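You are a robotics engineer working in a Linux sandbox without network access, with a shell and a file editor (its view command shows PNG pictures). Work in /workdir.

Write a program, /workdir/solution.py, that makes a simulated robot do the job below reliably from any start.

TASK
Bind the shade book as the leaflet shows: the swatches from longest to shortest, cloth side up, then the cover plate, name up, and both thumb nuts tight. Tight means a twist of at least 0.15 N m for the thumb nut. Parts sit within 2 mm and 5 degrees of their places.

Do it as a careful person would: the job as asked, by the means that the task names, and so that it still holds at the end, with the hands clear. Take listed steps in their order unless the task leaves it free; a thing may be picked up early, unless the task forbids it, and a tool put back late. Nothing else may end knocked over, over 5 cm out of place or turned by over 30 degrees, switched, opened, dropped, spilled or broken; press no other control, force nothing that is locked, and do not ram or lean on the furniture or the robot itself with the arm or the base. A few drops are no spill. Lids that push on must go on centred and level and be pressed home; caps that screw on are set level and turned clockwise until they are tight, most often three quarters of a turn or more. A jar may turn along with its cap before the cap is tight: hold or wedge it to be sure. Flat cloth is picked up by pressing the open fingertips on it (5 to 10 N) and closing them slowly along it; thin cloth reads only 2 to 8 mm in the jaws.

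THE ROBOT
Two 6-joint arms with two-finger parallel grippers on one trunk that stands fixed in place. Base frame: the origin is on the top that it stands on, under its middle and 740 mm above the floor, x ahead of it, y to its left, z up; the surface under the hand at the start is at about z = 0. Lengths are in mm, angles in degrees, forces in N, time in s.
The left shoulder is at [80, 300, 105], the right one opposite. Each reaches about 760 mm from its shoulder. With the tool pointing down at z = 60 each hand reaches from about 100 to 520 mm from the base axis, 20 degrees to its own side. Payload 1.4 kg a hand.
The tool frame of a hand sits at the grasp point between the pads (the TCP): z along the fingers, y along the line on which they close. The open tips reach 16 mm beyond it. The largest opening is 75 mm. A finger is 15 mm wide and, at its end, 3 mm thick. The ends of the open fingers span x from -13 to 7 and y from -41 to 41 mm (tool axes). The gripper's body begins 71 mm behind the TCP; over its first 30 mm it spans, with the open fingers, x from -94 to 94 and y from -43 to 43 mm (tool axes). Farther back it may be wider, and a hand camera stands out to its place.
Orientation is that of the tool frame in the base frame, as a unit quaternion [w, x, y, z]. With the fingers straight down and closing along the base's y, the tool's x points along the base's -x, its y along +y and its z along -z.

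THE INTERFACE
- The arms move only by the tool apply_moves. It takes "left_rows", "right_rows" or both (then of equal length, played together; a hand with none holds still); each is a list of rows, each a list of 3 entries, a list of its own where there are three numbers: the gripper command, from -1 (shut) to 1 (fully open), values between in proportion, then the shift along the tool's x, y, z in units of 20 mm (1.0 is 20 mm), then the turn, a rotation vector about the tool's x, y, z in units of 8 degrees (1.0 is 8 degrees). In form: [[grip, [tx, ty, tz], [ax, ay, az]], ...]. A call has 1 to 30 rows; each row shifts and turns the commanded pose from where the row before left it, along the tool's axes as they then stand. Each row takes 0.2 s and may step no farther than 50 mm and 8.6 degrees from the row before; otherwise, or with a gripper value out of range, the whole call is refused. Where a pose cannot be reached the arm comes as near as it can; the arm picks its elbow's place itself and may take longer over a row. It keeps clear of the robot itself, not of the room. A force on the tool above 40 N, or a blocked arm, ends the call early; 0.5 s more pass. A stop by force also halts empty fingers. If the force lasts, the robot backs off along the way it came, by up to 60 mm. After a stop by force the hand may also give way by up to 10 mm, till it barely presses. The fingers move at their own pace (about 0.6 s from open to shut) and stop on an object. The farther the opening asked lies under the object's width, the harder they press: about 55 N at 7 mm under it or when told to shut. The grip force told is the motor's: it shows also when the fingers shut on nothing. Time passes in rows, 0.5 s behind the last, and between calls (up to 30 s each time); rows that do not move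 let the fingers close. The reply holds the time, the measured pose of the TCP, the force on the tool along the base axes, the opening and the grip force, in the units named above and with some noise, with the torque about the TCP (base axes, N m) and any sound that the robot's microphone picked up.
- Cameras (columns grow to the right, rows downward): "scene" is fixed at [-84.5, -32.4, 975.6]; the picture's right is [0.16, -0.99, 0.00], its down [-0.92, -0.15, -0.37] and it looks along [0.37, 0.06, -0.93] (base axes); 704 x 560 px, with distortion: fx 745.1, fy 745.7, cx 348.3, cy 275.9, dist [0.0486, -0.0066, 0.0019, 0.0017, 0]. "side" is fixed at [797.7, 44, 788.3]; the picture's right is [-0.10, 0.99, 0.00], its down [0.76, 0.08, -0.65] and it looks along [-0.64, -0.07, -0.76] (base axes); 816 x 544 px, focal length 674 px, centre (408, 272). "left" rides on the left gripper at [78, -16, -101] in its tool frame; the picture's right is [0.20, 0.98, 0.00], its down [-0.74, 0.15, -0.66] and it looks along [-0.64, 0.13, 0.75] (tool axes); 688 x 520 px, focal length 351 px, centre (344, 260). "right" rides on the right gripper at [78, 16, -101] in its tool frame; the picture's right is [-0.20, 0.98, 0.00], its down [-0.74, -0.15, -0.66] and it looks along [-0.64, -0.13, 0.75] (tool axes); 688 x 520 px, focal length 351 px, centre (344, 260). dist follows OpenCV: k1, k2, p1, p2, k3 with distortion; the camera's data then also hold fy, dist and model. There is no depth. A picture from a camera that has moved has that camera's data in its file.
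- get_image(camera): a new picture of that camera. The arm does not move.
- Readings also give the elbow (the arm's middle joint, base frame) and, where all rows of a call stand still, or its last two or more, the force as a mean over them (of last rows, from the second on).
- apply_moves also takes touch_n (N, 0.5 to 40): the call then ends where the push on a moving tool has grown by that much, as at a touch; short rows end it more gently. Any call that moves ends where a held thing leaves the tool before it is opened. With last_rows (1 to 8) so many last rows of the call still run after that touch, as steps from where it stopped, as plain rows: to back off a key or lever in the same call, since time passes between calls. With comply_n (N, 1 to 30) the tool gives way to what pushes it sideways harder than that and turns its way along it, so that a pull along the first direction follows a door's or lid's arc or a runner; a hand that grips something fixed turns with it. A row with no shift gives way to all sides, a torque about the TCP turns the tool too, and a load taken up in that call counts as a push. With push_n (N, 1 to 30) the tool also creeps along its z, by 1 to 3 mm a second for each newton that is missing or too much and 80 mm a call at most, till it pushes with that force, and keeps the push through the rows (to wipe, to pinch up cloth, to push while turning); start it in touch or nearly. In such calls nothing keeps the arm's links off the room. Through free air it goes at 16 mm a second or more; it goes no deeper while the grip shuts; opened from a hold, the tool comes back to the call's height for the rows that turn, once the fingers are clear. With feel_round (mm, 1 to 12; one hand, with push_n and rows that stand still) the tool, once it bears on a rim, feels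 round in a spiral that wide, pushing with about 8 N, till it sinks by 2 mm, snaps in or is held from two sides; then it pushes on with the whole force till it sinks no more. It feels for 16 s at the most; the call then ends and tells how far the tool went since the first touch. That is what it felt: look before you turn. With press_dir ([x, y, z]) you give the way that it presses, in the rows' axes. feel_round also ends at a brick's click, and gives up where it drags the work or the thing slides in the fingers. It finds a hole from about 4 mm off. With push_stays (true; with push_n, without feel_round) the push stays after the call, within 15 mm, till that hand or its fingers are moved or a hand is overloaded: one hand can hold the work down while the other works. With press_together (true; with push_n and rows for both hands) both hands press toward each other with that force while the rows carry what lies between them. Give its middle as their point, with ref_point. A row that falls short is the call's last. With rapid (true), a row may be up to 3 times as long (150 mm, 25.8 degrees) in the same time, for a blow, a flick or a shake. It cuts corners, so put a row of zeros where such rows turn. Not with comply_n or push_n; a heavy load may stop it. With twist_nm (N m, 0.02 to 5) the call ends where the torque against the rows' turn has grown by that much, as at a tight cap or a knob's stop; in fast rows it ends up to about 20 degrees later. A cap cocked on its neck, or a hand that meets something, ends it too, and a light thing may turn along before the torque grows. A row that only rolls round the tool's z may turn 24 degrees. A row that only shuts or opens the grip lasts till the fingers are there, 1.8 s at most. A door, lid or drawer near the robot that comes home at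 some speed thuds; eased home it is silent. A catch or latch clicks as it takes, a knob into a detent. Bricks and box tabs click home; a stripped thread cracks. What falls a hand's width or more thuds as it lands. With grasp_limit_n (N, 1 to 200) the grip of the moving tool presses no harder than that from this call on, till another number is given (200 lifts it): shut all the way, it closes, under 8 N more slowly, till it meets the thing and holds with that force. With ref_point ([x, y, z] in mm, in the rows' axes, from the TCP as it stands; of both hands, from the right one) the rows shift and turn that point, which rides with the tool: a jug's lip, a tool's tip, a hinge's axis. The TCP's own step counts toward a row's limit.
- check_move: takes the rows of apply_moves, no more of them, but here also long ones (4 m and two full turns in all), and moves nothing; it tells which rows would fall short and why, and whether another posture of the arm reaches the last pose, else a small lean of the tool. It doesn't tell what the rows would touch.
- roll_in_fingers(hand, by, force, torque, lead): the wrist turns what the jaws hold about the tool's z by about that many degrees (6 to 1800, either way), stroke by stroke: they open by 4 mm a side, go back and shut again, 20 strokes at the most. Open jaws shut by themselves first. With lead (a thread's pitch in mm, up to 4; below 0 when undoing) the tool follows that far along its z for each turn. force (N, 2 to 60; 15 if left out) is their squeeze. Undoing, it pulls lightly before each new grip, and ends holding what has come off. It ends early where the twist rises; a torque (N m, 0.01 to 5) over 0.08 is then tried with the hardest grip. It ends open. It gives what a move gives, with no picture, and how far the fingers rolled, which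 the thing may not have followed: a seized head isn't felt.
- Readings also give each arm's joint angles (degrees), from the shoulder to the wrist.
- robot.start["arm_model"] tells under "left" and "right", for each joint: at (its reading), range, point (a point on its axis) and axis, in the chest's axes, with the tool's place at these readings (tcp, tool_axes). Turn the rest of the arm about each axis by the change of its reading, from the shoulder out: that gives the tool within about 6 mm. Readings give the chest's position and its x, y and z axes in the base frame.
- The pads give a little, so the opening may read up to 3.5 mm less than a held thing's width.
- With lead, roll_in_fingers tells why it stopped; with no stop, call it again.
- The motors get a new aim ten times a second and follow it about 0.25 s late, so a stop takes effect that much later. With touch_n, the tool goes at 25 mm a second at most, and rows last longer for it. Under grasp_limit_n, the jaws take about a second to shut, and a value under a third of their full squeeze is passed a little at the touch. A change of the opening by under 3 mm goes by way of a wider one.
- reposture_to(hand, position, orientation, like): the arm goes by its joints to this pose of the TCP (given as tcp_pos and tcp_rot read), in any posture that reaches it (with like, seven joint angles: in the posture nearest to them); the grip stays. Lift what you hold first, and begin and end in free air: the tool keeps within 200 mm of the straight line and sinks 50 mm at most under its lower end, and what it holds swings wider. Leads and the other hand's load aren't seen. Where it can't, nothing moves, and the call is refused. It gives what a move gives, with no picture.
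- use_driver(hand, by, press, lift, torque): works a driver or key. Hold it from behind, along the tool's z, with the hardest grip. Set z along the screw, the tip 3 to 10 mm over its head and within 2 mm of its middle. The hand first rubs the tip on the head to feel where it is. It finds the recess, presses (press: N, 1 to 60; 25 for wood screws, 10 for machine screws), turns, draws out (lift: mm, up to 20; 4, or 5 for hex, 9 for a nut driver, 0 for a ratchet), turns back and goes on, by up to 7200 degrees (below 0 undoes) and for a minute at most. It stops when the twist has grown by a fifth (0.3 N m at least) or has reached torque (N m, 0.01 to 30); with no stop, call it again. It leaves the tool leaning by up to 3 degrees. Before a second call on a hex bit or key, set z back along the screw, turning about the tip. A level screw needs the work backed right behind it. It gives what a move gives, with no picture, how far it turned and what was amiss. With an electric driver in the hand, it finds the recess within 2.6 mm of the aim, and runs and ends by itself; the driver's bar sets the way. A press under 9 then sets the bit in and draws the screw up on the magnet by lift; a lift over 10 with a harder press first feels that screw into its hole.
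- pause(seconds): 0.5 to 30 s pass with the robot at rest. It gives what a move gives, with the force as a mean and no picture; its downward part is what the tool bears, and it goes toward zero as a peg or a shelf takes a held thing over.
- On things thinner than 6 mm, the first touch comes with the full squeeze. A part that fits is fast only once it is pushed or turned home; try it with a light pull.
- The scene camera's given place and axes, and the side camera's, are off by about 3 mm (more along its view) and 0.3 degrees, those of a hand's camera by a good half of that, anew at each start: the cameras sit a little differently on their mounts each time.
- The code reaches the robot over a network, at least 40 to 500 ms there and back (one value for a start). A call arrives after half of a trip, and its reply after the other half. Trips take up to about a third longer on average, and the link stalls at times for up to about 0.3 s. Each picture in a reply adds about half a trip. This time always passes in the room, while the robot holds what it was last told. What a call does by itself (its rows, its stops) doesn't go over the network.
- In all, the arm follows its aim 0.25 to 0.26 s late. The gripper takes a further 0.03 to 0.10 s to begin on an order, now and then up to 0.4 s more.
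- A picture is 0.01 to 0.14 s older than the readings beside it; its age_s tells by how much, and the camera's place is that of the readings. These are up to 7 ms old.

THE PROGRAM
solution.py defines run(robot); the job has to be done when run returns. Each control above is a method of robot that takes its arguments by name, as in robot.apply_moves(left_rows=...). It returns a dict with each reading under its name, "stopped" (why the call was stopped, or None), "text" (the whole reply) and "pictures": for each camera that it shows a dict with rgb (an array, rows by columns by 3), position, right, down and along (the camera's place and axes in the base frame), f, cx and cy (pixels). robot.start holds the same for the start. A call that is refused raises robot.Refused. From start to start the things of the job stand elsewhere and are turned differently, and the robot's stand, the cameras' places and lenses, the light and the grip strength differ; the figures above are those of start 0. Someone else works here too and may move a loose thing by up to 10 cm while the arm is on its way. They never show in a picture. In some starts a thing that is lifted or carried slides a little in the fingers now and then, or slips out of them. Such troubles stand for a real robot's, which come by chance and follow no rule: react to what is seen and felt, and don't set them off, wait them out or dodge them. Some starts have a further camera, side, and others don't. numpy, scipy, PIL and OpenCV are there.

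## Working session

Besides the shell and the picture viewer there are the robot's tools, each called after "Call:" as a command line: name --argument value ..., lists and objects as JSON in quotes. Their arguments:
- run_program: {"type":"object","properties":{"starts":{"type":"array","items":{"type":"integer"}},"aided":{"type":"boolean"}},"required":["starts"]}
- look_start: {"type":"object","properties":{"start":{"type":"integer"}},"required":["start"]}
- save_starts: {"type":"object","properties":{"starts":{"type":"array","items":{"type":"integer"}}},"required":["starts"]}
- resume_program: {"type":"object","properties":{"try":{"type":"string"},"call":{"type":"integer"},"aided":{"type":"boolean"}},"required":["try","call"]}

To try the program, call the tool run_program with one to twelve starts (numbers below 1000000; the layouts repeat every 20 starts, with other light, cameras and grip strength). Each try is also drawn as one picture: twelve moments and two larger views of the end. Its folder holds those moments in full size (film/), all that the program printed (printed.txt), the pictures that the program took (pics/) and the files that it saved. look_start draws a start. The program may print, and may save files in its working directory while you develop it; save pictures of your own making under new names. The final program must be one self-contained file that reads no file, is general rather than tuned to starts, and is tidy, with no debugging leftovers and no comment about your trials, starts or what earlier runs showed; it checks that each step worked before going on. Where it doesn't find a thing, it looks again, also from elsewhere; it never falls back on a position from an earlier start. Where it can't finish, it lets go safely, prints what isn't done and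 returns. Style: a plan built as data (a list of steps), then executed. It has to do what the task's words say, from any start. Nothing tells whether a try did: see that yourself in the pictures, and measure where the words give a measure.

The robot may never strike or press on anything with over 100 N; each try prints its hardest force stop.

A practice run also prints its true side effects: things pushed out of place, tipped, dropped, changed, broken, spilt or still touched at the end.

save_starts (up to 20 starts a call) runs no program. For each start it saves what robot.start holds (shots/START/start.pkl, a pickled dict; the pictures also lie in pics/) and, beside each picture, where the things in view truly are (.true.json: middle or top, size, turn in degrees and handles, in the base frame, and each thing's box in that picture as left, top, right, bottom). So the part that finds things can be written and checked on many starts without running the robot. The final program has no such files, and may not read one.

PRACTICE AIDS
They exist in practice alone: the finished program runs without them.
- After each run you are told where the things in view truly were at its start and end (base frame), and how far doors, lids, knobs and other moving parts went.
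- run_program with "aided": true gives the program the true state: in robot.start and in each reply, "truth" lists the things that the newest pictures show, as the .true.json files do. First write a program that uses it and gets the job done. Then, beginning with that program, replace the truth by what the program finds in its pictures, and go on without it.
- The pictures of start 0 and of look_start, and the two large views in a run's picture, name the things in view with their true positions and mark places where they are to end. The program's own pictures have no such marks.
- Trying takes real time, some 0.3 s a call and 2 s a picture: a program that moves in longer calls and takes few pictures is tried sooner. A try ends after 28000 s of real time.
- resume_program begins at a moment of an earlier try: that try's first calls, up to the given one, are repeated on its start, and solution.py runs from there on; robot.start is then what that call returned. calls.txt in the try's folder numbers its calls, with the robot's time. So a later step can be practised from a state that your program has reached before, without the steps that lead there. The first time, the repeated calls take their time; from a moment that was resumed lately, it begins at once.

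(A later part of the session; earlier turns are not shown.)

```bash
cd /workdir; for s in 136 139; do echo == $s; grep -v "CHECK " runs/028_start$s/out.txt | sed -n '186,262p' | cut -c1-200; done
```

```text
== 136
[319|p47|602s] stroke 2034.96 -0.02 [0.02 0.22 0.06] 23.5 [-2.04 -3.02 -0.37] [-1.04 -3.23 -0.97] [-0.02  1.55 -1.02  1.02  0.02 -1.07]
[323|p47|616s] stroke 2153.67 0.19 [0.03 0.16 0.27] 23.4 [-2.13 -2.98  0.35] [-0.51 -3.76 -1.15] [-0.01  2.07 -1.79  1.66 -0.18 -2.07]
[327|p47|627s] stroke 2193.13 0.39 [0.15 0.   0.47] 22.5 [ 1.41 -1.33  0.43] [-0.56 -3.82 -1.14] [ 0.08 -0.81  0.12 -0.23 -1.1  -2.99]
[331|p48|630s]   look l  [431.9  34.  100.6] d [-0.6 -0.3  0.5] [ 0.1 -0.2 -0.1] sd [0.25 0.1  0.26] boa142/153 pos14/23 cov31/43
[331|p48|630s] book [-1.39 -0.57  0.  ] 0.02
[331|p48|630s] on post 0.81 [-0.03 -0.52  0.06] 0.07
[331|p48|630s] CHECKPOINT 331 ('fasten', 'far')
[331|p48|630s] sweeps near [('right', 15, 120), ('right', 20, 120), ('right', 25, 120), ('right', 30, 120), ('left', 15, 120), ('left', 20, 120), ('left', 25, 120), ('left', 30, 120)]
[333|p49|636s] nut spot [ 246.62 -308.77    9.  ] 450.48
[336|p50|642s]   look r  [ 245.2 -307.8   77.9] d [-0.2  0.9  0.1] [ 0.1 -0.  -0.2] sd [0.72 0.28 0.53] boa45/54
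[336|p50|642s] nut 0.98 [ 244.06 -308.47   11.11] 29.24 -94.54
[337|p50|642s] grasp 117.03 right [ 243.51 -315.33   19.78] lean 20.0 heading 85.46 bank 0.0 pinch [-3.5  0.  10.5] 42.0 own 67.89053212714292 free 2.2731277154633274 hover [  0.   0. -32.]
[341|p51|653s]   look r  [ 243.8 -326.    49.6] d [ 1.5 -0.1  0.6] [ 0.1 -0.2 -0.1] sd [0.29 0.33 0.29] boa154/171 blu0/24 red3/18 gre9/13
[341|p51|653s] nut 0.87 [ 245.38 -310.08   11.79] 139.94 81.0
[342|p51|653s] grasp 255.95 right [ 245.86 -307.03   22.13] lean 30.0 heading -99.0 bank 0.0 pinch [ 2.5  0.  10.5] 42.0 own 72.18842013696838 free 2.702417184031204 hover [-16.     0.   -27.71]
[346|p52|670s]   look r  [ 245.4 -306.    51.1] d [ 0.8  0.3 -1.3] [ 0.  -0.2 -0.1] sd [0.63 0.62 0.5 ] boa39/39
[346|p52|670s] nut 0.63 [ 245.44 -308.65   11.13] 30.75 -98.9
[347|p52|670s] grasp 149.35 right [ 244.2  -316.58   19.85] lean 15.0 heading 81.1 bank 0.0 pinch [-5.5  0.  10.5] 42.0 own 71.83651686324976 free 2.0307051768220026 hover [  0.   0. -32.]
[351|p53|691s]   look r  [ 242.  -324.9   50.5] d [ 0.9 -0.9  0.6] [ 0.1 -0.2 -0.2] sd [0.29 0.36 0.35] boa123/132
[351|p53|691s] nut 0.73 [ 247.21 -307.42   12.74] 54.88 -112.31
[352|p53|691s] grasp 155.17 right [ 246.22 -312.2    22.67] lean 5.0 heading 52.69 bank 12.0 pinch [-3.5  0.  10.5] 42.0 own 87.63830920888554 free 1.7800274114937935 hover [  0.   0. -32.]
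[355|p54|702s]   look r  [ 250.2 -319.1   51.8] d [ 2.6 -0.6 -0.5] [ 0.1 -0.2 -0.1] sd [0.25 0.45 0.72] boa110/130 blu20/21
[355|p54|702s] nut 0.8 [ 245.92 -308.88   11.32] 30.1 -94.56
[356|p54|702s] grasp 140.06 right [ 245.38 -315.73   19.99] lean 20.0 heading 85.44 bank 0.0 pinch [-3.5  0.  10.5] 42.0 own 68.85091863353975 free 2.717028378610462 hover [  0.   0. -32.]
[359|p55|714s]   look r  [ 244.1 -327.2   49.5] d [ 0.9 -0.7  0.5] [ 0.1 -0.2 -0.2] sd [0.29 0.35 0.3 ] boa149/169 blu0/21 red2/15
[359|p55|714s] nut 0.87 [ 245.64 -310.12   11.82] 140.77 81.88
[359|p55|714s] TROUBLE fasten ('near',) the nut cannot be made out for sure
[360|p55|721s] CHECKPOINT 360 clear
[360|p55|721s] sweeps near [('right', 15, 120), ('right', 20, 120), ('right', 25, 120), ('right', 30, 120), ('left', 15, 120), ('left', 20, 120), ('left', 25, 120), ('left', 30, 120)]
[361|p56|721s] nut spot [ 246.34 -308.67    9.  ] 456.5
[364|p57|728s]   look r  [ 245.  -308.7   77.2] d [ 0.3  0.5 -0.1] [ 0. -0. -0.] sd [0.43 0.26 0.48] boa47/52
[364|p57|728s] nut 0.95 [ 245.65 -308.47   11.15] 29.45 -94.41
[365|p57|728s] grasp 116.75 right [ 245.12 -315.33   19.81] lean 20.0 heading 85.59 bank 0.0 pinch [-3.5  0.  10.5] 42.0 own 68.40336324250856 free 2.3331036019329128 hover [  0.   0. -32.]
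[369|p58|739s]   look r  [ 244.6 -325.7   50.5] d [ 0.8 -0.3  0.5] [-0.  -0.2 -0.1] sd [0.29 0.32 0.28] boa146/170 blu0/27 red4/21 gre11/16
[369|p58|739s] nut 0.87 [ 245.55 -309.99   11.71] 141.34 81.72
[370|p58|739s] grasp 282.68 right [ 245.99 -306.93   22.06] lean 30.0 heading -98.28 bank 0.0 pinch [ 2.5  0.  10.5] 42.0 own 71.7396026595859 free 2.8635400180098056 hover [-16.     0.   -27.71]
[374|p59|756s]   look r  [ 244.7 -305.4   51.5] d [ 0.2  0.7 -1. ] [ 0.1 -0.1 -0. ] sd [0.61 0.61 0.5 ] boa39/40
[374|p59|756s] nut 0.64 [ 245.62 -308.98   11.09] 29.1 -99.09
[375|p59|756s] grasp 177.5 right [ 245.4  -310.36   23.76] lean 5.0 heading -99.09 bank 0.0 pinch [ 2.5  0.  12.5] 42.0 own 67.16758598267447 free 3.128794713102268 hover [ -8.28   0.   -30.91]
[378|p60|773s]   look r  [ 243.1 -314.5   54.7] d [-0.2  0.4 -0.1] [0.  0.1 0.1] sd [0.55 0.38 0.73] boa39/39
[378|p60|773s] nut 1.0 [ 245.85 -308.73   11.13] 29.28 -94.66
[379|p60|776s] closing [-0.98  2.36 -2.7 ]
[383|p61|780s]   look r  [ 242.6 -309.    35.9] d [ 0.1 -0.2  0.1] [-0.  -0.  -0.1] sd [0.57 0.42 0.67] boa43/43 held 0.76 [ 1.6 -0.1  9.8] 34.3 gap 22.3
[387|p62|790s]   look r  [379.5  26.4  83.7] d [ 0.6 -0.7 -1.3] [-0.2  0.2  0.2] sd [0.14 0.17 0.19] boa156/185 pos20/24 pin17/20 tea21/23 cov7/12 held 0.96 [ 1.2  0.  10.8] 36.8 gap 22.3
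[387|p62|790s] TROUBLE fasten ('near',) the nut has slid in the fingers
[390|p63|797s]   look r  [251.5 -73.5  47.1] d [ 0.9  0.7 -0.9] [-0.2  0.  -0.1] sd [0.14 0.12 0.13] boa266/392 pos17/21 blu21/23 red17/23 gre17/19 tea10/10 cov7/9 held 0.92 [ 1.2  0.  10.7] 36.7 gap 
[391|p63|799s] set down [255.71 -68.63  19.03] 0.83
[395|p64|802s]   look r  [252.5 -73.5  58.8] d [-0.3  0.3 -0.5] [ 0.  -0.1 -0. ] sd [0.14 0.12 0.12] boa250/394 pos16/21 blu22/23 red19/23 gre16/17 pin17/18 tea17/23 cov16/17
[395|p64|802s] nut 1.01 [254.87 -69.32  19.61] 0.08 -135.3
[396|p64|808s] CHECKPOINT 396 clear
[396|p64|808s] sweeps near [('right', 15, 120), ('right', 20, 120), ('right', 25, 120), ('right', 30, 120), ('left', 15, 120), ('left', 20, 120), ('left', 25, 120), ('left', 30, 120)]
[397|p65|808s] nut spot [254.47 -70.34  20.  ] 415.29
[401|p66|817s]   look r  [242.3 -84.3  86.9] d [-0.   0.4  0.7] [-0.  -0.   0.1] sd [0.1  0.14 0.19] boa231/277 pos17/26 blu15/17 bla13/18 yel20/23 pin21/23 tea21/23 cov22/24
[401|p66|817s] nut 0.96 [254.   -69.91  19.86] 0.02 12.01
[403|p66|822s] grasp 1.76 left [251.92 -66.3   29.62] lean 15.0 heading -60.0 bank 0.0 pinch [-1.5  0.  10.5] 42.0 own 116.37557764482028 free 2.9940903785334676 hover [  0.   0. -32.]
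[407|p67|832s]   look l  [249.8 -58.3  61.8] d [ 1.6  0.1 -1.5] [ 0.4 -0.1  0. ] sd [0.09 0.12 0.14] boa162/228 gre5/13 bla7/15 yel13/13 pin12/12 tea11/11 cov0/21
[407|p67|832s] nut 0.8 [253.74 -70.56  20.56] 4.07 -54.44
[408|p67|835s] closing [-0.77 -0.85  1.19]
[412|p68|838s]   look l  [251.7 -63.3  42.6] d [ 0.2  0.2 -1.6] [ 0.2 -0.2  0. ] sd [0.07 0.11 0.12] boa148/188 red3/9 gre7/13 bla8/12 yel5/11 pin6/9 cov0/9 held 0.8 [-2.2  0.  11.7] 18.8 gap 23.6
[415|p69|845s]   look l  [376.9  36.9  91.7] d [-0.2  0.1  0.1] [ 0.2  0.1 -0.1] sd [0.12 0.17 0.2 ] boa192/226 pos21/23 pin10/23 tea13/23 cov9/9 held 0.82 [-2.1  0.1 11.8] 18.7 gap 23.6
[415|p69|845s] book [-1.68 -0.33  0.  ] -0.29
[415|p69|845s] hover [ 2.91 -1.98 -0.  ] 16.22 [0.2  0.44 0.05]
[421|p70|851s]   look l  [379.1  35.1  92.3] d [-0.6 -0.1  0. ] [ 0. -0. -0.] sd [0.1  0.16 0.16] boa197/226 pos17/23 pin17/20 tea22/23 cov9/10 held 0.76 [-2.1  0.  11.7] 18.5 gap 23.6
[421|p70|851s] book [-1.77 -0.4   0.  ] -0.43
[421|p70|851s] hover [ 0.46 -0.08 -0.  ] 16.87 [-0.28 -0.28  0.27]
[425|p70|858s] in [ 0.28  0.45 -4.33] [  0.89   2.07 -39.81]
[427|p70|861s] started [0.09 0.21 4.19]
[433|p71|873s]   look l  [378.1  33.   92.9] d [ 0.1 -0.6  0. ] [-0.2  0.   0.2] sd [0.11 0.13 0.21] boa129/154 pos1/23 pin20/21 tea23/23
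[433|p71|873s] book [-1.87 -0.39  0.  ] -0.41
[433|p71|873s] on post 0.72 [ 0.48 -0.28  4.37] 0.06
[436|p71|881s] stroke 120.17 0.0 [-0.08 -0.02  0.08] 22.9 [-0.24 -0.16 -0.86] [0. 0. 0.] [ 0.01  1.16 -0.67  0.69 -0.43 -0.54]
[440|p71|893s] stroke 239.92 0.0 [0.02 0.26 0.08] 23.5 [-0.59 -1.77  0.2 ] [-0.13 -2.   -0.37] [ 0.02  1.6  -1.11  1.16 -0.22 -0.92]
[444|p71|905s] stroke 359.91 0.01 [-0.08  0.17  0.09] 23.0 [-0.62 -0.94  0.09] [-0.48 -2.82 -0.49] [ 0.17  1.63 -1.13  1.04 -0.21 -0.66]
[448|p71|916s] stroke 479.91 0.03 [0.06 0.07 0.11] 22.6 [-1.01 -0.41 -0.34] [-0.68 -3.19 -0.47] [ 0.2   1.53 -1.05  0.84 -0.41 -0.54]
[452|p71|928s] stroke 599.89 -0.04 [-0.08  0.01  0.04] 23.6 [-0.31 -0.17 -0.19] [-0.52 -3.83 -0.47] [ 0.13  1.6  -1.05  0.77 -0.71 -0.61]
[456|p71|939s] stroke 720.02 -0.01 [-0.08  0.1   0.07] 23.3 [-0.4   0.28 -0.22] [-0.25 -3.81 -0.37] [ 0.11  1.52 -1.01  0.71 -0.81 -0.42]
[460|p71|951s] stroke 839.86 0.03 [0.08 0.37 0.11] 22.4 [-0.71 -1.33 -0.61] [-0.78 -4.19 -0.12] [ 0.26  1.6  -1.23  1.14 -0.2  -0.58]
== 139
[322|p47|704s] nut 0.92 [ 314.76 -259.24   12.86] 51.41 -76.67
[323|p47|704s] grasp 123.6 right [ 316.61 -267.05   21.58] lean 15.0 heading 103.33 bank 0.0 pinch [-5.5  0.  10.5] 42.0 own 137.66603049131584 free 1.716323370980797 hover [  0.   0. -32.]
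[327|p48|717s]   look r UNSURE [ 319.2 -275.4   51.1] d [-0.1 -0.5 -0.6] [-0.  -0.2  0.2] sd [0.79 0.66 0.66] boa46/151
[327|p48|717s] nut 0.98 [ 313.27 -258.82   11.44] 36.82 -84.62
[328|p48|717s] grasp 116.01 right [ 313.91 -265.67   20.11] lean 20.0 heading 95.38 bank 0.0 pinch [-3.5  0.  10.5] 42.0 own 139.3441313022655 free 2.267257090018534 hover [  0.   0. -32.]
[331|p49|724s]   look r  [ 317.4 -278.6   48.9] d [ 2.8 -1.9 -0.2] [-0.2 -0.8 -0.3] sd [0.53 0.22 0.19] boa139/178 blu0/30 red0/24 gre10/18
[331|p49|724s] nut 0.86 [ 315.45 -259.96   12.73] 130.3 97.89
[332|p49|724s] grasp 231.39 right [ 315.   -256.72   20.96] lean 38.0 heading -82.11 bank 0.0 pinch [2.5 0.  8.5] 42.0 own 133.4242255272069 free 2.7063479376447033 hover [-16.     0.   -27.71]
[336|p50|742s]   look r  [ 314.5 -252.4   48.7] d [ 0.2  0.9 -1.8] [ 0.  -0.5 -0.2] sd [1.08 0.85 0.5 ] boa41/52
[336|p50|742s] nut 0.75 [ 313.64 -264.54   10.09] 9.06 18.01
[337|p50|742s] grasp 37.46 right [ 315.81 -266.96   22.41] lean 20.0 heading 78.01 bank 12.0 pinch [ 2.5  0.  12.5] 42.0 own 153.0391883932807 free 1.92450938684971 hover [  0.  -0. -32.]
[341|p51|759s]   look r  [ 320.3 -279.7   48.8] d [ 1.6  0.1 -0.9] [-0.1 -0.5 -0. ] sd [0.61 0.37 0.35] boa118/153 blu0/10
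[341|p51|759s] nut 0.9 [ 314.71 -259.84   12.66] 130.7 94.59
[342|p51|759s] grasp 240.67 right [ 314.55 -257.76   21.27] lean 30.0 heading -85.41 bank 0.0 pinch [2.5 0.  8.5] 42.0 own 134.24743448153967 free 4.298419102483624 hover [ -8.28  -0.   -30.91]
[346|p52|776s]   look r  [ 312.9 -250.2   48.9] d [ 0.2  0.5 -1.1] [ 0.  -0.4 -0.2] sd [0.82 0.65 0.48] boa45/55
[346|p52|776s] nut 0.81 [ 314.25 -263.4    10.64] 19.59 -55.38
[346|p52|776s] TROUBLE fasten ('near',) the nut cannot be made out for sure
[347|p52|783s] CHECKPOINT 347 clear
[347|p52|783s] sweeps near [('right', 20, 100), ('right', 25, 120), ('right', 30, 120), ('left', 15, 120), ('left', 20, 120), ('left', 25, 120), ('left', 30, 120)]
[348|p53|783s] nut spot [ 316.12 -258.17    9.  ] 386.26
[351|p54|791s]   look r  [ 296.4 -262.2   72.1] d [-0.1  0.2 -0.5] [-0.   0.2 -0.2] sd [0.77 0.23 0.62] boa91/98
[351|p54|791s] nut 0.79 [ 314.53 -258.87   12.64] 85.25 -52.22
[352|p54|791s] grasp 149.85 right [ 315.93 -264.55   23.79] lean -32.0 heading -52.22 bank 12.0 pinch [-1.5  0.  12.5] 42.0 own 120.56115543892773 free 1.9035148806325068 hover [  0.  -0. -32.]
[355|p55|801s]   look r  [ 322.8 -280.7   49. ] d [1.  0.5 1.1] [ 0.1 -0.2  0.3] sd [0.31 0.17 0.6 ] boa101/105
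[355|p55|801s] nut 0.98 [ 315.16 -259.43   12.82] 49.45 -77.26
[356|p55|801s] grasp 145.39 right [ 316.93 -267.26   21.54] lean 15.0 heading 102.74 bank 0.0 pinch [-5.5 -0.  10.5] 42.0 own 137.5883352954104 free 1.9579468461499017 hover [  0.   0. -32.]
[360|p56|818s]   look r  [ 319.5 -277.3   51.6] d [ 1.4 -1.4 -0.1] [ 0.  -0.4 -0.2] sd [0.44 0.22 0.24] boa116/154
[360|p56|818s] nut 0.96 [ 315.91 -259.64   11.85] 42.29 -81.8
[361|p56|822s] closing [-1.44 -1.98 -4.08]
[365|p57|826s]   look r  [ 319.1 -268.9   28.5] d [ 1.  -0.5 -0.5] [-0.  -0.2 -0.2] sd [0.36 0.25 0.2 ] boa120/131 held 0.77 [-8.4 -0.2  7.2] -32.1 gap 22.3
[369|p58|839s]   look r  [260.2 -17.   49.5] d [2.2 0.2 0.2] [ 0.1 -0.3 -0. ] sd [0.13 0.13 0.15] boa80/96 red7/12 gre12/22 bla15/18 yel11/15 pin11/11 held 0.78 [-8.8 -0.4  7.6] -32.1 gap 22.3
[370|p58|842s] set down [259.83 -19.17  18.91] 0.23
[374|p59|846s]   look r  [256.3 -18.7  58.8] d [ 0.1  0.6 -0.2] [-0.  -0.   0.1] sd [0.15 0.12 0.18] boa78/97 blu8/9 red11/17 gre16/23 bla15/20 yel12/15 pin12/12
[374|p59|846s] nut 0.89 [261.51 -20.88  16.03] 179.92 -120.78
[375|p59|846s] grasp 302.25 right [257.97 -27.    26.63] lean 45.0 heading 60.0 bank 0.0 pinch [ 2.5  0.  12.5] 42.0 own 83.52417786215474 free 1.3510357857092288 hover [ -8.28   0.   -30.91]
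[379|p60|860s]   look r  [250.2 -45.3  47.9] d [ 0.4 -0.8 -2. ] [-0.6 -0.  -0.1] sd [0.07 0.16 0.09] boa253/381 pos15/21 blu19/23 red13/21 yel16/17 pin12/23 tea10/23 cov4/9
[379|p60|860s] nut 0.84 [261.98 -18.23  19.92] 0.02 62.89
[380|p60|868s] resync right [-0.55  0.88 -1.71  1.67  0.51  0.69]
[382|p60|869s] grasp 1.76 left [259.89 -14.62  29.67] lean 15.0 heading -60.0 bank 0.0 pinch [-1.5 -0.  10.5] 42.0 own 103.98887218970182 free 3.051017293188213 hover [  0.  -0. -32.]
[384|p60|878s] resync left [ 0.34  0.56 -0.96  0.08 -0.19  0.09]
[388|p61|884s]   look l  [257.7  -4.5  59. ] d [1.  1.3 0. ] [0.2 0.2 0. ] sd [0.07 0.11 0.12] boa156/179 gre11/12 bla9/15 yel9/14 pin8/13 tea7/11 cov1/21
[388|p61|884s] nut 0.98 [261.38 -20.68  19.64] 0.2 -36.01
[389|p61|887s] closing [ 0.62 -0.87 -1.45]
[393|p62|891s]   look l  [260.4 -15.2  39.7] d [-0.1  0.5 -0.8] [ 0.1  0.2 -0. ] sd [0.06 0.1  0.1 ] boa136/169 gre9/10 bla10/11 yel5/10 held 0.91 [-0.6  0.   9.3] 15.2 gap 23.8
[396|p63|899s]   look l  [382.2  84.4  87.1] d [0.1 0.4 0.1] [-0.  -0.  -0.2] sd [0.11 0.12 0.18] boa191/225 pos15/23 pin12/19 tea21/23 cov8/10 held 0.97 [-0.7  0.1  9.3] 15.4 gap 23.8
[396|p63|899s] book [-2.07  0.24  0.  ] -0.5
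[396|p63|899s] hover [ 0.72 -0.65  0.  ] 13.27 [ 0.41  0.64 -0.28]
[399|p63|905s] in [-0.76 -0.1  -1.2 ] [  0.81   2.76 -34.09]
[400|p63|909s] in [-0.46 -0.26 -1.22] [  0.82   3.   -34.2 ]
[401|p63|913s] in [ 1.06 -0.74 -5.29] [  0.85   3.35 -34.31]
[403|p63|917s] started [ 0.38 -1.21  2.72]
[407|p63|928s] resync left [-0.11 -0.3  -0.87  0.11 -0.19 -0.17]
[411|p64|934s]   look l  [381.6  80.7  95.4] d [-0.   0.2  0.6] [-0.  -0.1  0. ] sd [0.09 0.17 0.22] boa137/152 pos1/17 yel8/9 pin18/19 tea22/23 cov8/10
[411|p64|934s] book [-2.14  0.02  0.  ] -0.57
[411|p64|934s] on post 0.86 [ 0.29 -0.07  4.58] 0.11
[414|p64|943s] stroke 119.45 0.0 [0.03 0.25 0.08] 23.8 [ 0.12 -0.23 -2.06] [0. 0. 0.] [-0.02  1.41 -1.41  1.57 -0.71 -1.26]
[418|p64|956s] stroke 239.72 -0.04 [-0.08 -0.29  0.04] 23.2 [-0.02 -2.69 -2.78] [-0.3  -2.    1.42] [-0.38  0.96 -1.21  1.58 -1.   -0.62]
[422|p64|969s] stroke 359.08 0.05 [-0.1   0.12  0.13] 22.2 [-0.09 -0.99 -0.61] [-0.07 -3.11  1.49] [-0.13  1.55 -1.54  1.62 -1.09 -1.36]
[426|p64|981s] stroke 478.91 0.05 [-0.06 -0.04  0.13] 24.0 [-0.05 -0.53 -1.03] [-0.01 -3.46  1.87] [-0.21  1.66 -1.95  1.91 -1.29 -0.94]
[430|p64|994s] stroke 598.77 0.01 [-0.09 -0.35  0.09] 23.6 [ 0.04 -0.77  0.35] [-0.   -4.03  1.6 ] [-0.07  1.4  -1.15  1.05 -1.08 -0.71]
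[434|p64|1006s] stroke 718.3 -0.0 [-0.06  0.09  0.08] 22.3 [-0.01 -0.17  0.61] [ 0.24 -3.97  1.18] [-0.09  1.63 -1.29  1.17 -1.18 -1.12]
[438|p64|1019s] stroke 838.05 -0.03 [-0.1   0.04  0.05] 23.6 [-0.07 -1.37 -0.82] [-0.09 -3.99  1.52] [-0.17  1.6  -1.72  1.73 -1.08 -1.01]
[442|p64|1031s] stroke 957.91 0.02 [-0.11 -0.24  0.1 ] 23.5 [ 0.16 -1.08  0.55] [-0.02 -4.3   1.04] [-0.05  1.43 -1.06  0.93 -0.98 -0.79]
[446|p64|1044s] stroke 1077.25 0.03 [-0.05  0.13  0.11] 22.2 [-0.23 -0.75 -0.19] [-0.14 -4.69  0.79] [ 0.18  1.95 -1.93  1.88 -0.58 -1.16]
[450|p64|1056s] stroke 1197.0 0.02 [-0.06  0.08  0.1 ] 23.8 [-0.2  -1.12  0.54] [-0.07 -5.    0.42] [-0.01  1.89 -1.49  1.3  -0.98 -0.84]
[454|p64|1068s] stroke 1316.35 0.0 [-0.07  0.08  0.09] 23.9 [-0.02 -0.66  0.09] [-0.13 -4.63  0.29] [ 0.07  1.76 -1.43  1.27 -0.88 -1.16]
[458|p64|1081s] stroke 1435.93 -0.01 [-0.07  0.15  0.08] 22.0 [-0.21 -1.51 -0.07] [-0.35 -5.38  0.28] [ 0.13  1.89 -1.66  1.56 -0.67 -0.9 ]
[462|p64|1093s] stroke 1555.71 -0.04 [-0.07 -0.3   0.05] 23.5 [-0.22 -0.92  0.71] [-0.63 -5.2  -0.39] [ 0.23  1.67 -0.88  0.7  -0.67 -0.6 ]
[466|p64|1105s] stroke 1675.47 -0.0 [-0.09 -0.33  0.08] 23.7 [-0.12 -1.53  0.17] [-1.04 -4.91 -0.5 ] [ 0.03  1.62 -0.99  0.95 -0.87 -0.9 ]
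[470|p64|1118s] stroke 1794.9 0.02 [-0.08  0.24  0.1 ] 22.1 [-0.16 -1.64  1.63] [-1.1  -5.12 -1.46] [ 0.15  1.85 -0.81  0.74 -0.57 -0.98]
[474|p64|1131s] stroke 1914.43 -0.0 [-0.11  0.06  0.08] 23.4 [-0.34 -0.34 -0.31] [-0.81 -5.56 -1.52] [ 0.16  1.8  -1.07  0.85 -0.97 -0.97]
[478|p64|1143s] stroke 2034.03 0.0 [-0.1   0.16  0.08] 23.3 [-0.07 -0.51  0.4 ] [-0.91 -5.22 -1.75] [ 0.25  1.88 -1.09  0.79 -0.77 -0.89]
[482|p64|1156s] stroke 2153.04 0.09 [-0.12 -0.12  0.17] 22.0 [-0.62 -1.82  0.7 ] [-1.12 -5.48 -2.18] [ 0.27  2.09 -1.2   1.09 -0.37 -1.36]
[486|p64|1169s] stroke 2211.16 0.58 [ 0.11 -0.03  0.66] 23.4 [ 1.01 -0.37  0.93] [-0.6  -5.51 -2.19] [ 0.25  0.33  0.07 -0.81 -1.6  -4.07]
[490|p64|1177s] STOP apply_moves stopped in row 5 (left hand): the torque grew by the amount asked; the commanded pose is now the measured one
[490|p64|1177s] stroke 2226.79 0.65 [ 0.07 -0.05 -0.23] 22.4 [ 1.71 -0.13  2.31] [0. 0. 0.] [0. 0. 0. 0. 0. 0.]
[494|p65|1181s]   look l  [381.1  81.9  99. ] d [-0.3 -0.1 -0.5] [-0.1 -0.  -0.2] sd [0.12 0.16 0.3 ] boa154/175 pin16/16 tea23/23 cov15/22
```

```bash
cd /workdir; cat src/p6_nuts.py
```

```text
# ---------------------------------------------------------------- the nuts

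TIGHT = 0.25  # N m beyond the arm's friction, which leaves a margin over the 0.15 that are asked for
BEARING, SEATED, JAMMED = 0.08, 0.35, 0.65  # N m: the nut meets the cover; a long stroke is broken off; a short one is
TWIST_PER_DEGREE = 0.005  # how fast the twist grows once a nut bears on the cover
STROKE, SHORT_STROKE = 120.0, 30.0
NUT_OPENING = 42.0
ASKEW = 7.0  # a nut that meets the pads at a greater angle stays cocked between them
LEANS = (-44.0, 48.0)  # how far the hand can lean either way with its fingertips on the board
PINCHES = np.array([(x, 0, z) for x in np.arange(-9.5, 7, 2) for z in np.arange(8.5, 17, 2)])


def pinching(point, heading, lean):
    R = hand_axes(heading, lean)
    return pose(R, point - R @ NUT_PINCH)


def bite(pinches, axis):
    """How far within the pads' outline a nut's rim lies, at each of these places between them."""
    x, _, z = (pinches + np.array([-4.5, -2, 0, 2, 4.5])[:, None, None] * axis).T
    return np.sort(np.min([FINGER_END - z, 5.5 - x, 0.77 * (x + 6.3 + 0.82 * (FINGER_END - z))], 0))[:, -2]


class NutWork:
    """Takes a nut from wherever it lies, stands it upright if need be, and screws it on a post."""

    def __init__(self, scene):
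        self.scene = scene

    def tip(self, post):
        return carry(self.scene.back.T, [POSTS[post], 0, POST_HEIGHT])

    def loose(self):
        return [body for body in self.scene.known if isinstance(body, Nut) and body not in self.scene.mounted.values()]

    def rays(self, view):
        """The rays to those brass patches that may be loose nuts, with the places that they point at and their sizes."""
        scene, found = self.scene, []
        yellow = scene.plates['yellow']
        strip = carry(yellow.T, list(itertools.product((yellow.tail - 3, yellow.tail + 25), (-31, 31), (-3, 1))))
        for ray, area in brass_blobs(view, strip):
            points = on_ray(view.eye, ray, np.arange(66.0, 8, -1)[:, None])
            point = points[(room(points - UP * NUT_BOTTOM, [scene.fixtures, scene.board, scene.back, *scene.stack]) < 0.5).argmax()]
            size = area * (np.linalg.norm(point - view.eye) / view.f[0]) ** 2
            if (90 < size < 1400 and TABLE[0] < point[0] < TABLE[1] and TABLE[2] < point[1] < TABLE[3]
                    and not hidden(point[None], view.eye, [scene.leaflet])[0]
                    and all(np.linalg.norm(np.cross(self.tip(post) - view.eye, ray)) > (17 if post in scene.mounted else 8 * (size < 250))
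                            for post in POSTS)):
                found.append((ray, point, size))
        return found

    def made_out(self, view, nut):
        """Fits the nut in a close picture; tells whether it is there."""
        before = nut.T
        for ray, _, _ in sorted(self.rays(view), key=lambda r: np.linalg.norm(r[1] - before[:3, 3]))[:2]:
            share = fit_nut(view, nut, ray, [body for body in self.scene.others(nut) if not isinstance(body, Nut)])
            note('nut', share, nut.T[:3, 3], tilt_of(nut.T), bearing_of(nut.T[:3, 2]))
            if share > 0.55:
                for twin in self.loose():
                    if twin is not nut and np.linalg.norm((twin.T - nut.T)[:3, 3]) < 14:
                        self.scene.forget(twin)
                return True
        nut.T = before
        return False

    def find(self):
        """Gives a loose nut that has been made out from close by."""
        scene = self.scene
        for view in scene.searching():
            for nut in self.loose():
                scene.forget(nut)
            for _, point, size in sorted(self.rays(view), key=lambda f: abs(f[2] - 480))[:3]:
                note('nut spot', point, size)
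                scene.known.append(Nut())
                scene.known[-1].T = level(*point)
            for nut in self.loose():
                if any(self.made_out(close, nut) for close in itertools.islice(scene.close_views(nut.T[:3, 3], 70), 2)):
                    return nut
                scene.forget(nut)
        raise Trouble('no loose nut is in sight')

    def see(self, arm, nut):
        if not self.made_out(self.scene.look(arm), nut) and not any(
                self.made_out(close, nut) for close in itertools.islice(self.scene.close_views(nut.T[:3, 3], 70), 1)):
            self.scene.forget(nut)
            raise Trouble('the nut is not where it was')

    def sweeps(self, post):
        """For each arm and lean that can turn a nut on this post: the headings at which a stroke starts and ends."""
        point, found = self.tip(post) + UP * 14, {}
        for arm in self.scene.arms:
            bearing = bearing_of(point[:2] - arm.chain.foot)
            for lean in (15, 20, 25, 30):
                ends = []
                for sign in (1, -1):
                    q, end = None, 0
                    for turn in range(0, int(STROKE / 2) + 11, 10):
                        q = arm.solve(pinching(point, bearing + sign * turn, lean), q)
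                        if q is None or q[2] < np.radians(45):
                            break
                        end = min(turn, STROKE / 2)
                    ends.append(bearing + sign * end)
                if ends[0] - ends[1] >= 0.8 * STROKE:
                    found[arm, lean] = ends
        if not found:
            raise Trouble(f'no hand reaches the {post} post')
        note('sweeps', post, [(a.side, l, round(e[0] - e[1])) for (a, l), e in found.items()])
        return found

    def attitudes(self, nut, sweeps):
        """The hands' attitudes that put the pads on the nut's rim, with their costs: regrips cost the most."""
        point, axis, tilt = nut.T[:3, 3], nut.T[:3, 2], tilt_of(nut.T)
        for arm in self.scene.arms:
            bearing, distance = bearing_of(point[:2] - arm.chain.foot), np.linalg.norm(point[:2] - arm.chain.foot)
            for heading in bearing_of(axis) * (tilt % 175 > 5) + np.arange(0, 360, 15) if distance < 600 else ():
                turn = abs((heading - bearing + 180) % 360 - 180)
                for bank, lean in itertools.product((0, -12, 12, -24, 24), (-40, -32, -22, -10, 5, 15, 20, 25, 30, 38, 45)):
                    R = rot(UP * np.radians(heading)) @ rot([np.radians(bank), 0, 0]) @ hand_axes(0, lean)
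                    skew, upright = abs(90 - angle(R[:, 1], axis)), lean_for(inv(pose(R)) @ nut.T)
                    left = abs(upright - np.clip(upright, *LEANS))
                    regrips = 0 if tilt < 12 and skew < ASKEW and (arm, lean) in sweeps else 1 + (left > 26) + (left > 101)
                    if skew < 26 and turn < 140:
                        yield (100 * regrips + 1.5 * (left - 45 * (regrips - 1)) * (0 < regrips < 3) + 1.5 * skew + 0.5 * abs(bank)
                               + 0.1 * turn + 0.3 * abs(lean - 10) + 0.3 * max(0.0, distance - 430), arm, R)

    def hover(self, arm, nut, tool, opening):
        """The pose from which the hand sees the nut and comes down to it most freely, or None."""
        options = []
        for slant in (0, 15, -15, 30, -30, 45, -45, 60, -60):
            way = rot(tool[:3, 1] * np.radians(slant)) @ -tool[:3, 2]
            eye = (tool @ arm.camera)[:3, 3] + 32 * way
            if way[2] > 0.65 and not hidden(nut.T[None, :3, 3] + UP * 2, eye, self.scene.others(nut))[0]:
                free = self.scene.hand_room(tool, opening + 2, nut, np.outer((6, 12, 20), way)).min()
                options.append((min(free, 6) - 0.01 * abs(slant), pose(t=32 * way) @ tool))
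        options = [T for free, T in sorted(options, key=lambda o: -o[0]) if free > 0]
        return next((T for need in (SELF_ROOM, 5) for T in options if arm.suits(T, opening, need)), None)

    def pinches(self, arm, nut, R):
        """For each opening, the best pose in the attitude R that has the nut between the pads, with its cost."""
        tool = pose(R, nut.T[:3, 3] - R @ NUT_PINCH)
        depth = bite(PINCHES, R.T @ nut.T[:3, 2])
        shifts, depth = (NUT_PINCH - PINCHES[depth > 1.5]) @ R.T, depth[depth > 1.5]
        cost = 6 * np.maximum(0, 5.5 - depth) + np.linalg.norm(shifts, axis=1) + sum(
            25 + 40 * (np.linalg.norm(rotvec(R @ missed.T)) < 0.4) for by, missed in nut.misses if by is arm)
        q = arm.chain.solve(tool)
        for opening in (NUT_OPENING, 35.0) if q is not None else ():
            own = arm.self_room(q, opening, shifts)
            if own.max() > -4:
                free, aside = self.scene.hand_room(tool, opening + 2, nut, np.vstack([shifts, shifts + 3 * UP])).reshape(2, -1)
                total = np.where((own > -4) & (free > 0), cost + 2 * (NUT_OPENING - opening) + 5 * np.maximum(0, 2 - free)
                                 + 5 * np.maximum(0, 5 - aside) + 10 * np.maximum(0, SELF_ROOM - own), np.inf)
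                if total.min() < np.inf:
                    yield total.min(), pose(t=shifts[total.argmin()]) @ tool, opening

    def grasp(self, nut, sweeps):
        """The best way to take the nut: the arm, the tool's pose, the pose to come from, and the opening."""
        queue = sorted((cost, i, 0.0, arm, R) for i, (cost, arm, R) in enumerate(self.attitudes(nut, sweeps)))
        refused = []
        while queue:
            cost, i, opening, arm, tool = heapq.heappop(queue)
            if refused.count(arm) > 15:
                continue
            if not opening:
                for more, T, opening in self.pinches(arm, nut, tool):
                    heapq.heappush(queue, (cost + more, i, opening, arm, T))
            elif arm.suits(tool, opening, -6):
                hover = self.hover(arm, nut, tool, opening)
                if hover is None:
                    continue
                self.scene.clear_for(arm)
                arm.opening = opening
                with contextlib.suppress(Trouble):
                    if arm.reaches(arm.way_to(hover, TRAVEL_HEIGHT) + [arm.joints_for(T) for T in (tool, raised(tool, -7))]):
                        note('grasp', cost, arm.side, tool[:3, 3], 'lean', lean_for(inv(tool)), 'heading', heading_of(tool), 'bank', 90 - angle(tool[:3, 1], UP), 'pinch', carry(inv(tool), nut.T[:3, 3]), opening, 'own', arm.self_room(arm.joints_for(tool)), 'free', self.scene.hand_room(tool, opening + 2, nut), 'hover', (inv(tool) @ hover)[:3, 3])
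                        return arm, tool, hover, opening
                    refused.append(arm)
        raise Trouble('no hand can get at the nut')

    def pick(self, nut, sweeps):
        scene = self.scene
        for _ in range(5):
            arm, tool, hover, opening = self.grasp(nut, sweeps)
            planned, step = nut.T, motion(arm.tool(), hover, hover[:3, 3])
            arm.travel(hover, TRAVEL_HEIGHT * (np.linalg.norm(step * [1, 1, 0, 90, 90, 90]) > 30))
            hover = arm.tool()
            self.see(arm, nut)
            if (angle(planned[:3, 2], nut.T[:3, 2]) < 12 and np.linalg.norm((nut.T - planned)[:3, 3]) < 5
                    and np.linalg.norm((arm.tool() - hover)[:3, 3]) < 15):
                break
            if np.linalg.norm((nut.T - planned)[:3, 3]) < 2:
                nut.misses.append((arm, tool[:3, :3]))
        else:
            raise Trouble('the nut cannot be made out for sure')
        tool[:3, 3] += (nut.T - planned)[:3, 3]
        arm.descend(tool)
        hold = inv(arm.tool()) @ nut.T
        note('closing', hold[:3, 3] - carry(inv(tool), nut.T[:3, 3]))
        if bite(hold[None, :3, 3], hold[:3, 2])[0] > 0.5:
            arm.set_opening(0)
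        if arm.opening or not arm.spans(nut):
            nut.misses.append((arm, tool[:3, :3]))
            arm.opening = opening
            arm.glide(hover, 12)
            self.see(arm, nut)
            return None
        arm.load, arm.hold = nut, pose(hand_axes(0, lean_for(hold)).T, hold[:3, 3] * [1, 0, 1])
        nut.askew = angle(hold[:3, 2], arm.hold[:3, 2]) > ASKEW
        arm.glide(raised(arm.tool(), 14), 7)
        scene.look(arm)
        return arm

    def berth(self, arm):
        """The tool's pose that sets the held nut down on the board as upright as can be, where it can be taken again."""
        scene, nut, upright = self.scene, arm.load, lean_for(arm.hold)
        spots = carry(scene.board.T, [(x, y, 0) for x in range(-120, 121, 20) for y in range(-280, 281, 20)])
        ring = np.array([(r * np.cos(a), r * np.sin(a), 6) for a in np.arange(16) * np.pi / 8 for r in (17, 34)])
        spots = sorted((p for p in spots if room(p + ring, scene.others(nut)).min() > 4),
                       key=lambda p: max(np.linalg.norm(p[:2] - a.chain.foot) for a in scene.arms)
                       + abs(np.linalg.norm(p[:2] - arm.chain.foot) - 280) + 0.3 * abs(p[0] - scene.board.T[0, 3]))
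        for lean, spot, turn in itertools.product(np.clip(upright, *LEANS) * np.array([1, 0.92, 0.8, 0.5]), spots, (0, -45, 45, -85, 85)):
            heading = bearing_of(spot[:2] - arm.chain.foot) + turn
            tool = pose(hand_axes(heading, lean))
            tool[:3, 3] = spot + UP * Nut.rest(tilt_of(tool @ arm.hold)) - (tool @ arm.hold)[:3, 3]
            poses = [tool] + [pinching(spot + UP * NUT_RADIUS, heading, -35 * np.sign(lean))] * int(abs(upright - lean) > 45)
            if (all(scene.hand_room(raised(T, 3), NUT_OPENING + 2, nut) > 0 for T in poses)
                    and all(arm.suits(raised(T, dz), NUT_OPENING, SELF_ROOM) for T in poses for dz in (0, 25))):
                return tool
        raise Trouble('there is no free spot for the nut')

    def put_back(self, arm):
        scene, nut, tool = self.scene, arm.load, self.berth(arm)
        arm.travel(raised(tool, 22), TRAVEL_HEIGHT)
        scene.look(arm)
        tool[2, 3] += BOARD_TOP + Nut.rest(tilt_of(tool @ arm.hold)) - (tool @ arm.hold)[2, 3]
        arm.descend(raised(tool, -1))
        note('set down', arm.held()[:3, 3], tilt_of(arm.held()))
        nut.T, nut.misses = arm.held(), []
        arm.let_go(32)
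        self.see(arm, nut)

    @staticmethod
    def ready(arm, sweeps):
        """Whether the arm holds the nut firmly and squarely, and upright at a lean that suits the post."""
        return (any(arm is a and -3.5 < lean_for(arm.hold) - lean < 6 for a, lean in sweeps)
                and not arm.load.askew and bite(arm.hold[None, :3, 3], arm.hold[:3, 2])[0] > 2.5)

    def fetch(self, nut, sweeps):
        """Gives the arm that ends holding the nut ready for the post."""
        for _ in range(8):
            arm = self.pick(nut, sweeps)
            if arm:
                if self.ready(arm, sweeps):
                    return arm
                self.put_back(arm)
        raise Trouble('the nut does not come to stand upright')

    def start(self, arm, post, sweeps):
        """Sets the held nut on the post and gives it its first turn."""
        scene, heading = self.scene, bearing_of(self.tip(post)[:2] - arm.chain.foot)
        arm.hold = pose(hand_axes(0, lean_for(arm.hold)).T, arm.hold[:3, 3])
        meet = level(POSTS[post], 0, POST_HEIGHT + NUT_BOTTOM - 1, heading - yaw_of(scene.back.T))
        scene.thread(arm, meet, 0, 1.5, lambda: self.ready(arm, sweeps))
        scene.mounted[post], arm.load = arm.load, None
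        arm.swivel(self.tip(post) + UP, arm.hold[:3, 3], lean_for(arm.hold), heading_of(arm.tool()), heading - 45, 0)
        note('started', arm.held()[:3, 3] - self.tip(post))
        arm.let_go(28)

    def height(self, arm, post):
        """Looks how far the nut on the post stands over the cover; None where the picture does not tell."""
        scene, nut, view = self.scene, self.scene.mounted[post], self.scene.look(arm)
        scene.refit_book(view)
        seat, trials = carry(scene.stack[-1].T, [POSTS[post], 0, NUT_BOTTOM]), []
        for dz in (0, 4.5, 10):
            nut.T = level(*seat + UP * dz)
            share = Fit(view, scene.known, [nut], {nut: spread((0.6, 0.6, 3, 1, 1, 1))}, (8, 5, 3, 2)).share()
            trials.append((share, nut.T))
        share, T = max(trials, key=lambda t: t[0])
        note('on post', share, T[:3, 3] - seat, tilt_of(T))
        nut.T = level(*seat + UP * 2)
        return T[2, 3] - seat[2] if share > 0.45 else None

    def tighten(self, post, sweeps):
        """Turns the nut down, stroke by stroke, until the wrist feels it tight."""
        scene, nut = self.scene, self.scene.mounted[post]
        (arm, lean), (start, end) = max(sweeps.items(), key=lambda s: s[1][0] - s[1][1] - s[0][1]
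                                        - 0.05 * np.linalg.norm(self.tip(post)[:2] - s[0][0].chain.foot) + 10 * (not s[0][0].parked))
        scene.clear_for(arm)
        arm.opening = NUT_OPENING
        arm.travel(raised(pinching(self.tip(post), start, lean), 30), TRAVEL_HEIGHT)
        self.height(arm, post)
        point, arm.bias = self.tip(post) + UP * 2, np.zeros(3)
        arm.descend(pinching(point, start, lean))
        for _ in range(32):
            before, turn, limit = nut.twist, start - end, SEATED
            if before > BEARING:
                turn, limit = SHORT_STROKE + max(0.0, TIGHT - before) / TWIST_PER_DEGREE, JAMMED
            try:
                arm.swivel(point + arm.bias * [0.5, 0.5, 1], NUT_PINCH, lean, start, start - turn, 0, slack=np.inf, twist_nm=limit)
                nut.twist = arm.torque[2] - np.median(nut.torques)
                nut.torques.append(arm.torque[2])
            except Stopped as stop:
                if 'torque' not in str(stop):
                    raise
                nut.twist = limit
            if not arm.spans(nut):
                nut.twist = before
                arm.let_go(30)
                if self.height(arm, post) is None:
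                    scene.forget(nut)
                raise Trouble(f'the fingers find no nut on the {post} post')
            nut.turned += start - heading_of(arm.tool())
            note('stroke', nut.turned, nut.twist, arm.torque, arm.gap, carry(arm.tool(), NUT_PINCH) - point, arm.bias, np.degrees(arm.command - arm.joints))
            if nut.twist > TIGHT and before > TIGHT / 2:
                arm.let_go(30)
                height = self.height(arm, post)
                if nut.turned < 1700 and (height is None or height > 2):
                    raise Trouble(f'the {post} nut is stuck above the cover')
                return
            arm.swivel(point + arm.bias, NUT_PINCH, lean, heading_of(arm.tool()), start, NUT_OPENING)
            arm.bias -= 0.5 * np.clip(carry(arm.tool(), NUT_PINCH) - point, -4, 4)
        raise Trouble(f'the {post} nut does not get tight')

    def fasten(self, post):
        scene, sweeps = self.scene, self.sweeps(post)
        while post not in scene.mounted:
            nut = self.find()
            under = [p for p in POSTS if p not in scene.mounted and np.linalg.norm((nut.T[:3, 3] - self.tip(p))[:2]) < 9]
            if under and abs(tilt_of(nut.T) - 90) > 60:
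                scene.mounted[under[0]] = nut
            else:
                self.start(self.fetch(nut, sweeps), post, sweeps)
        self.tighten(post, sweeps)
```

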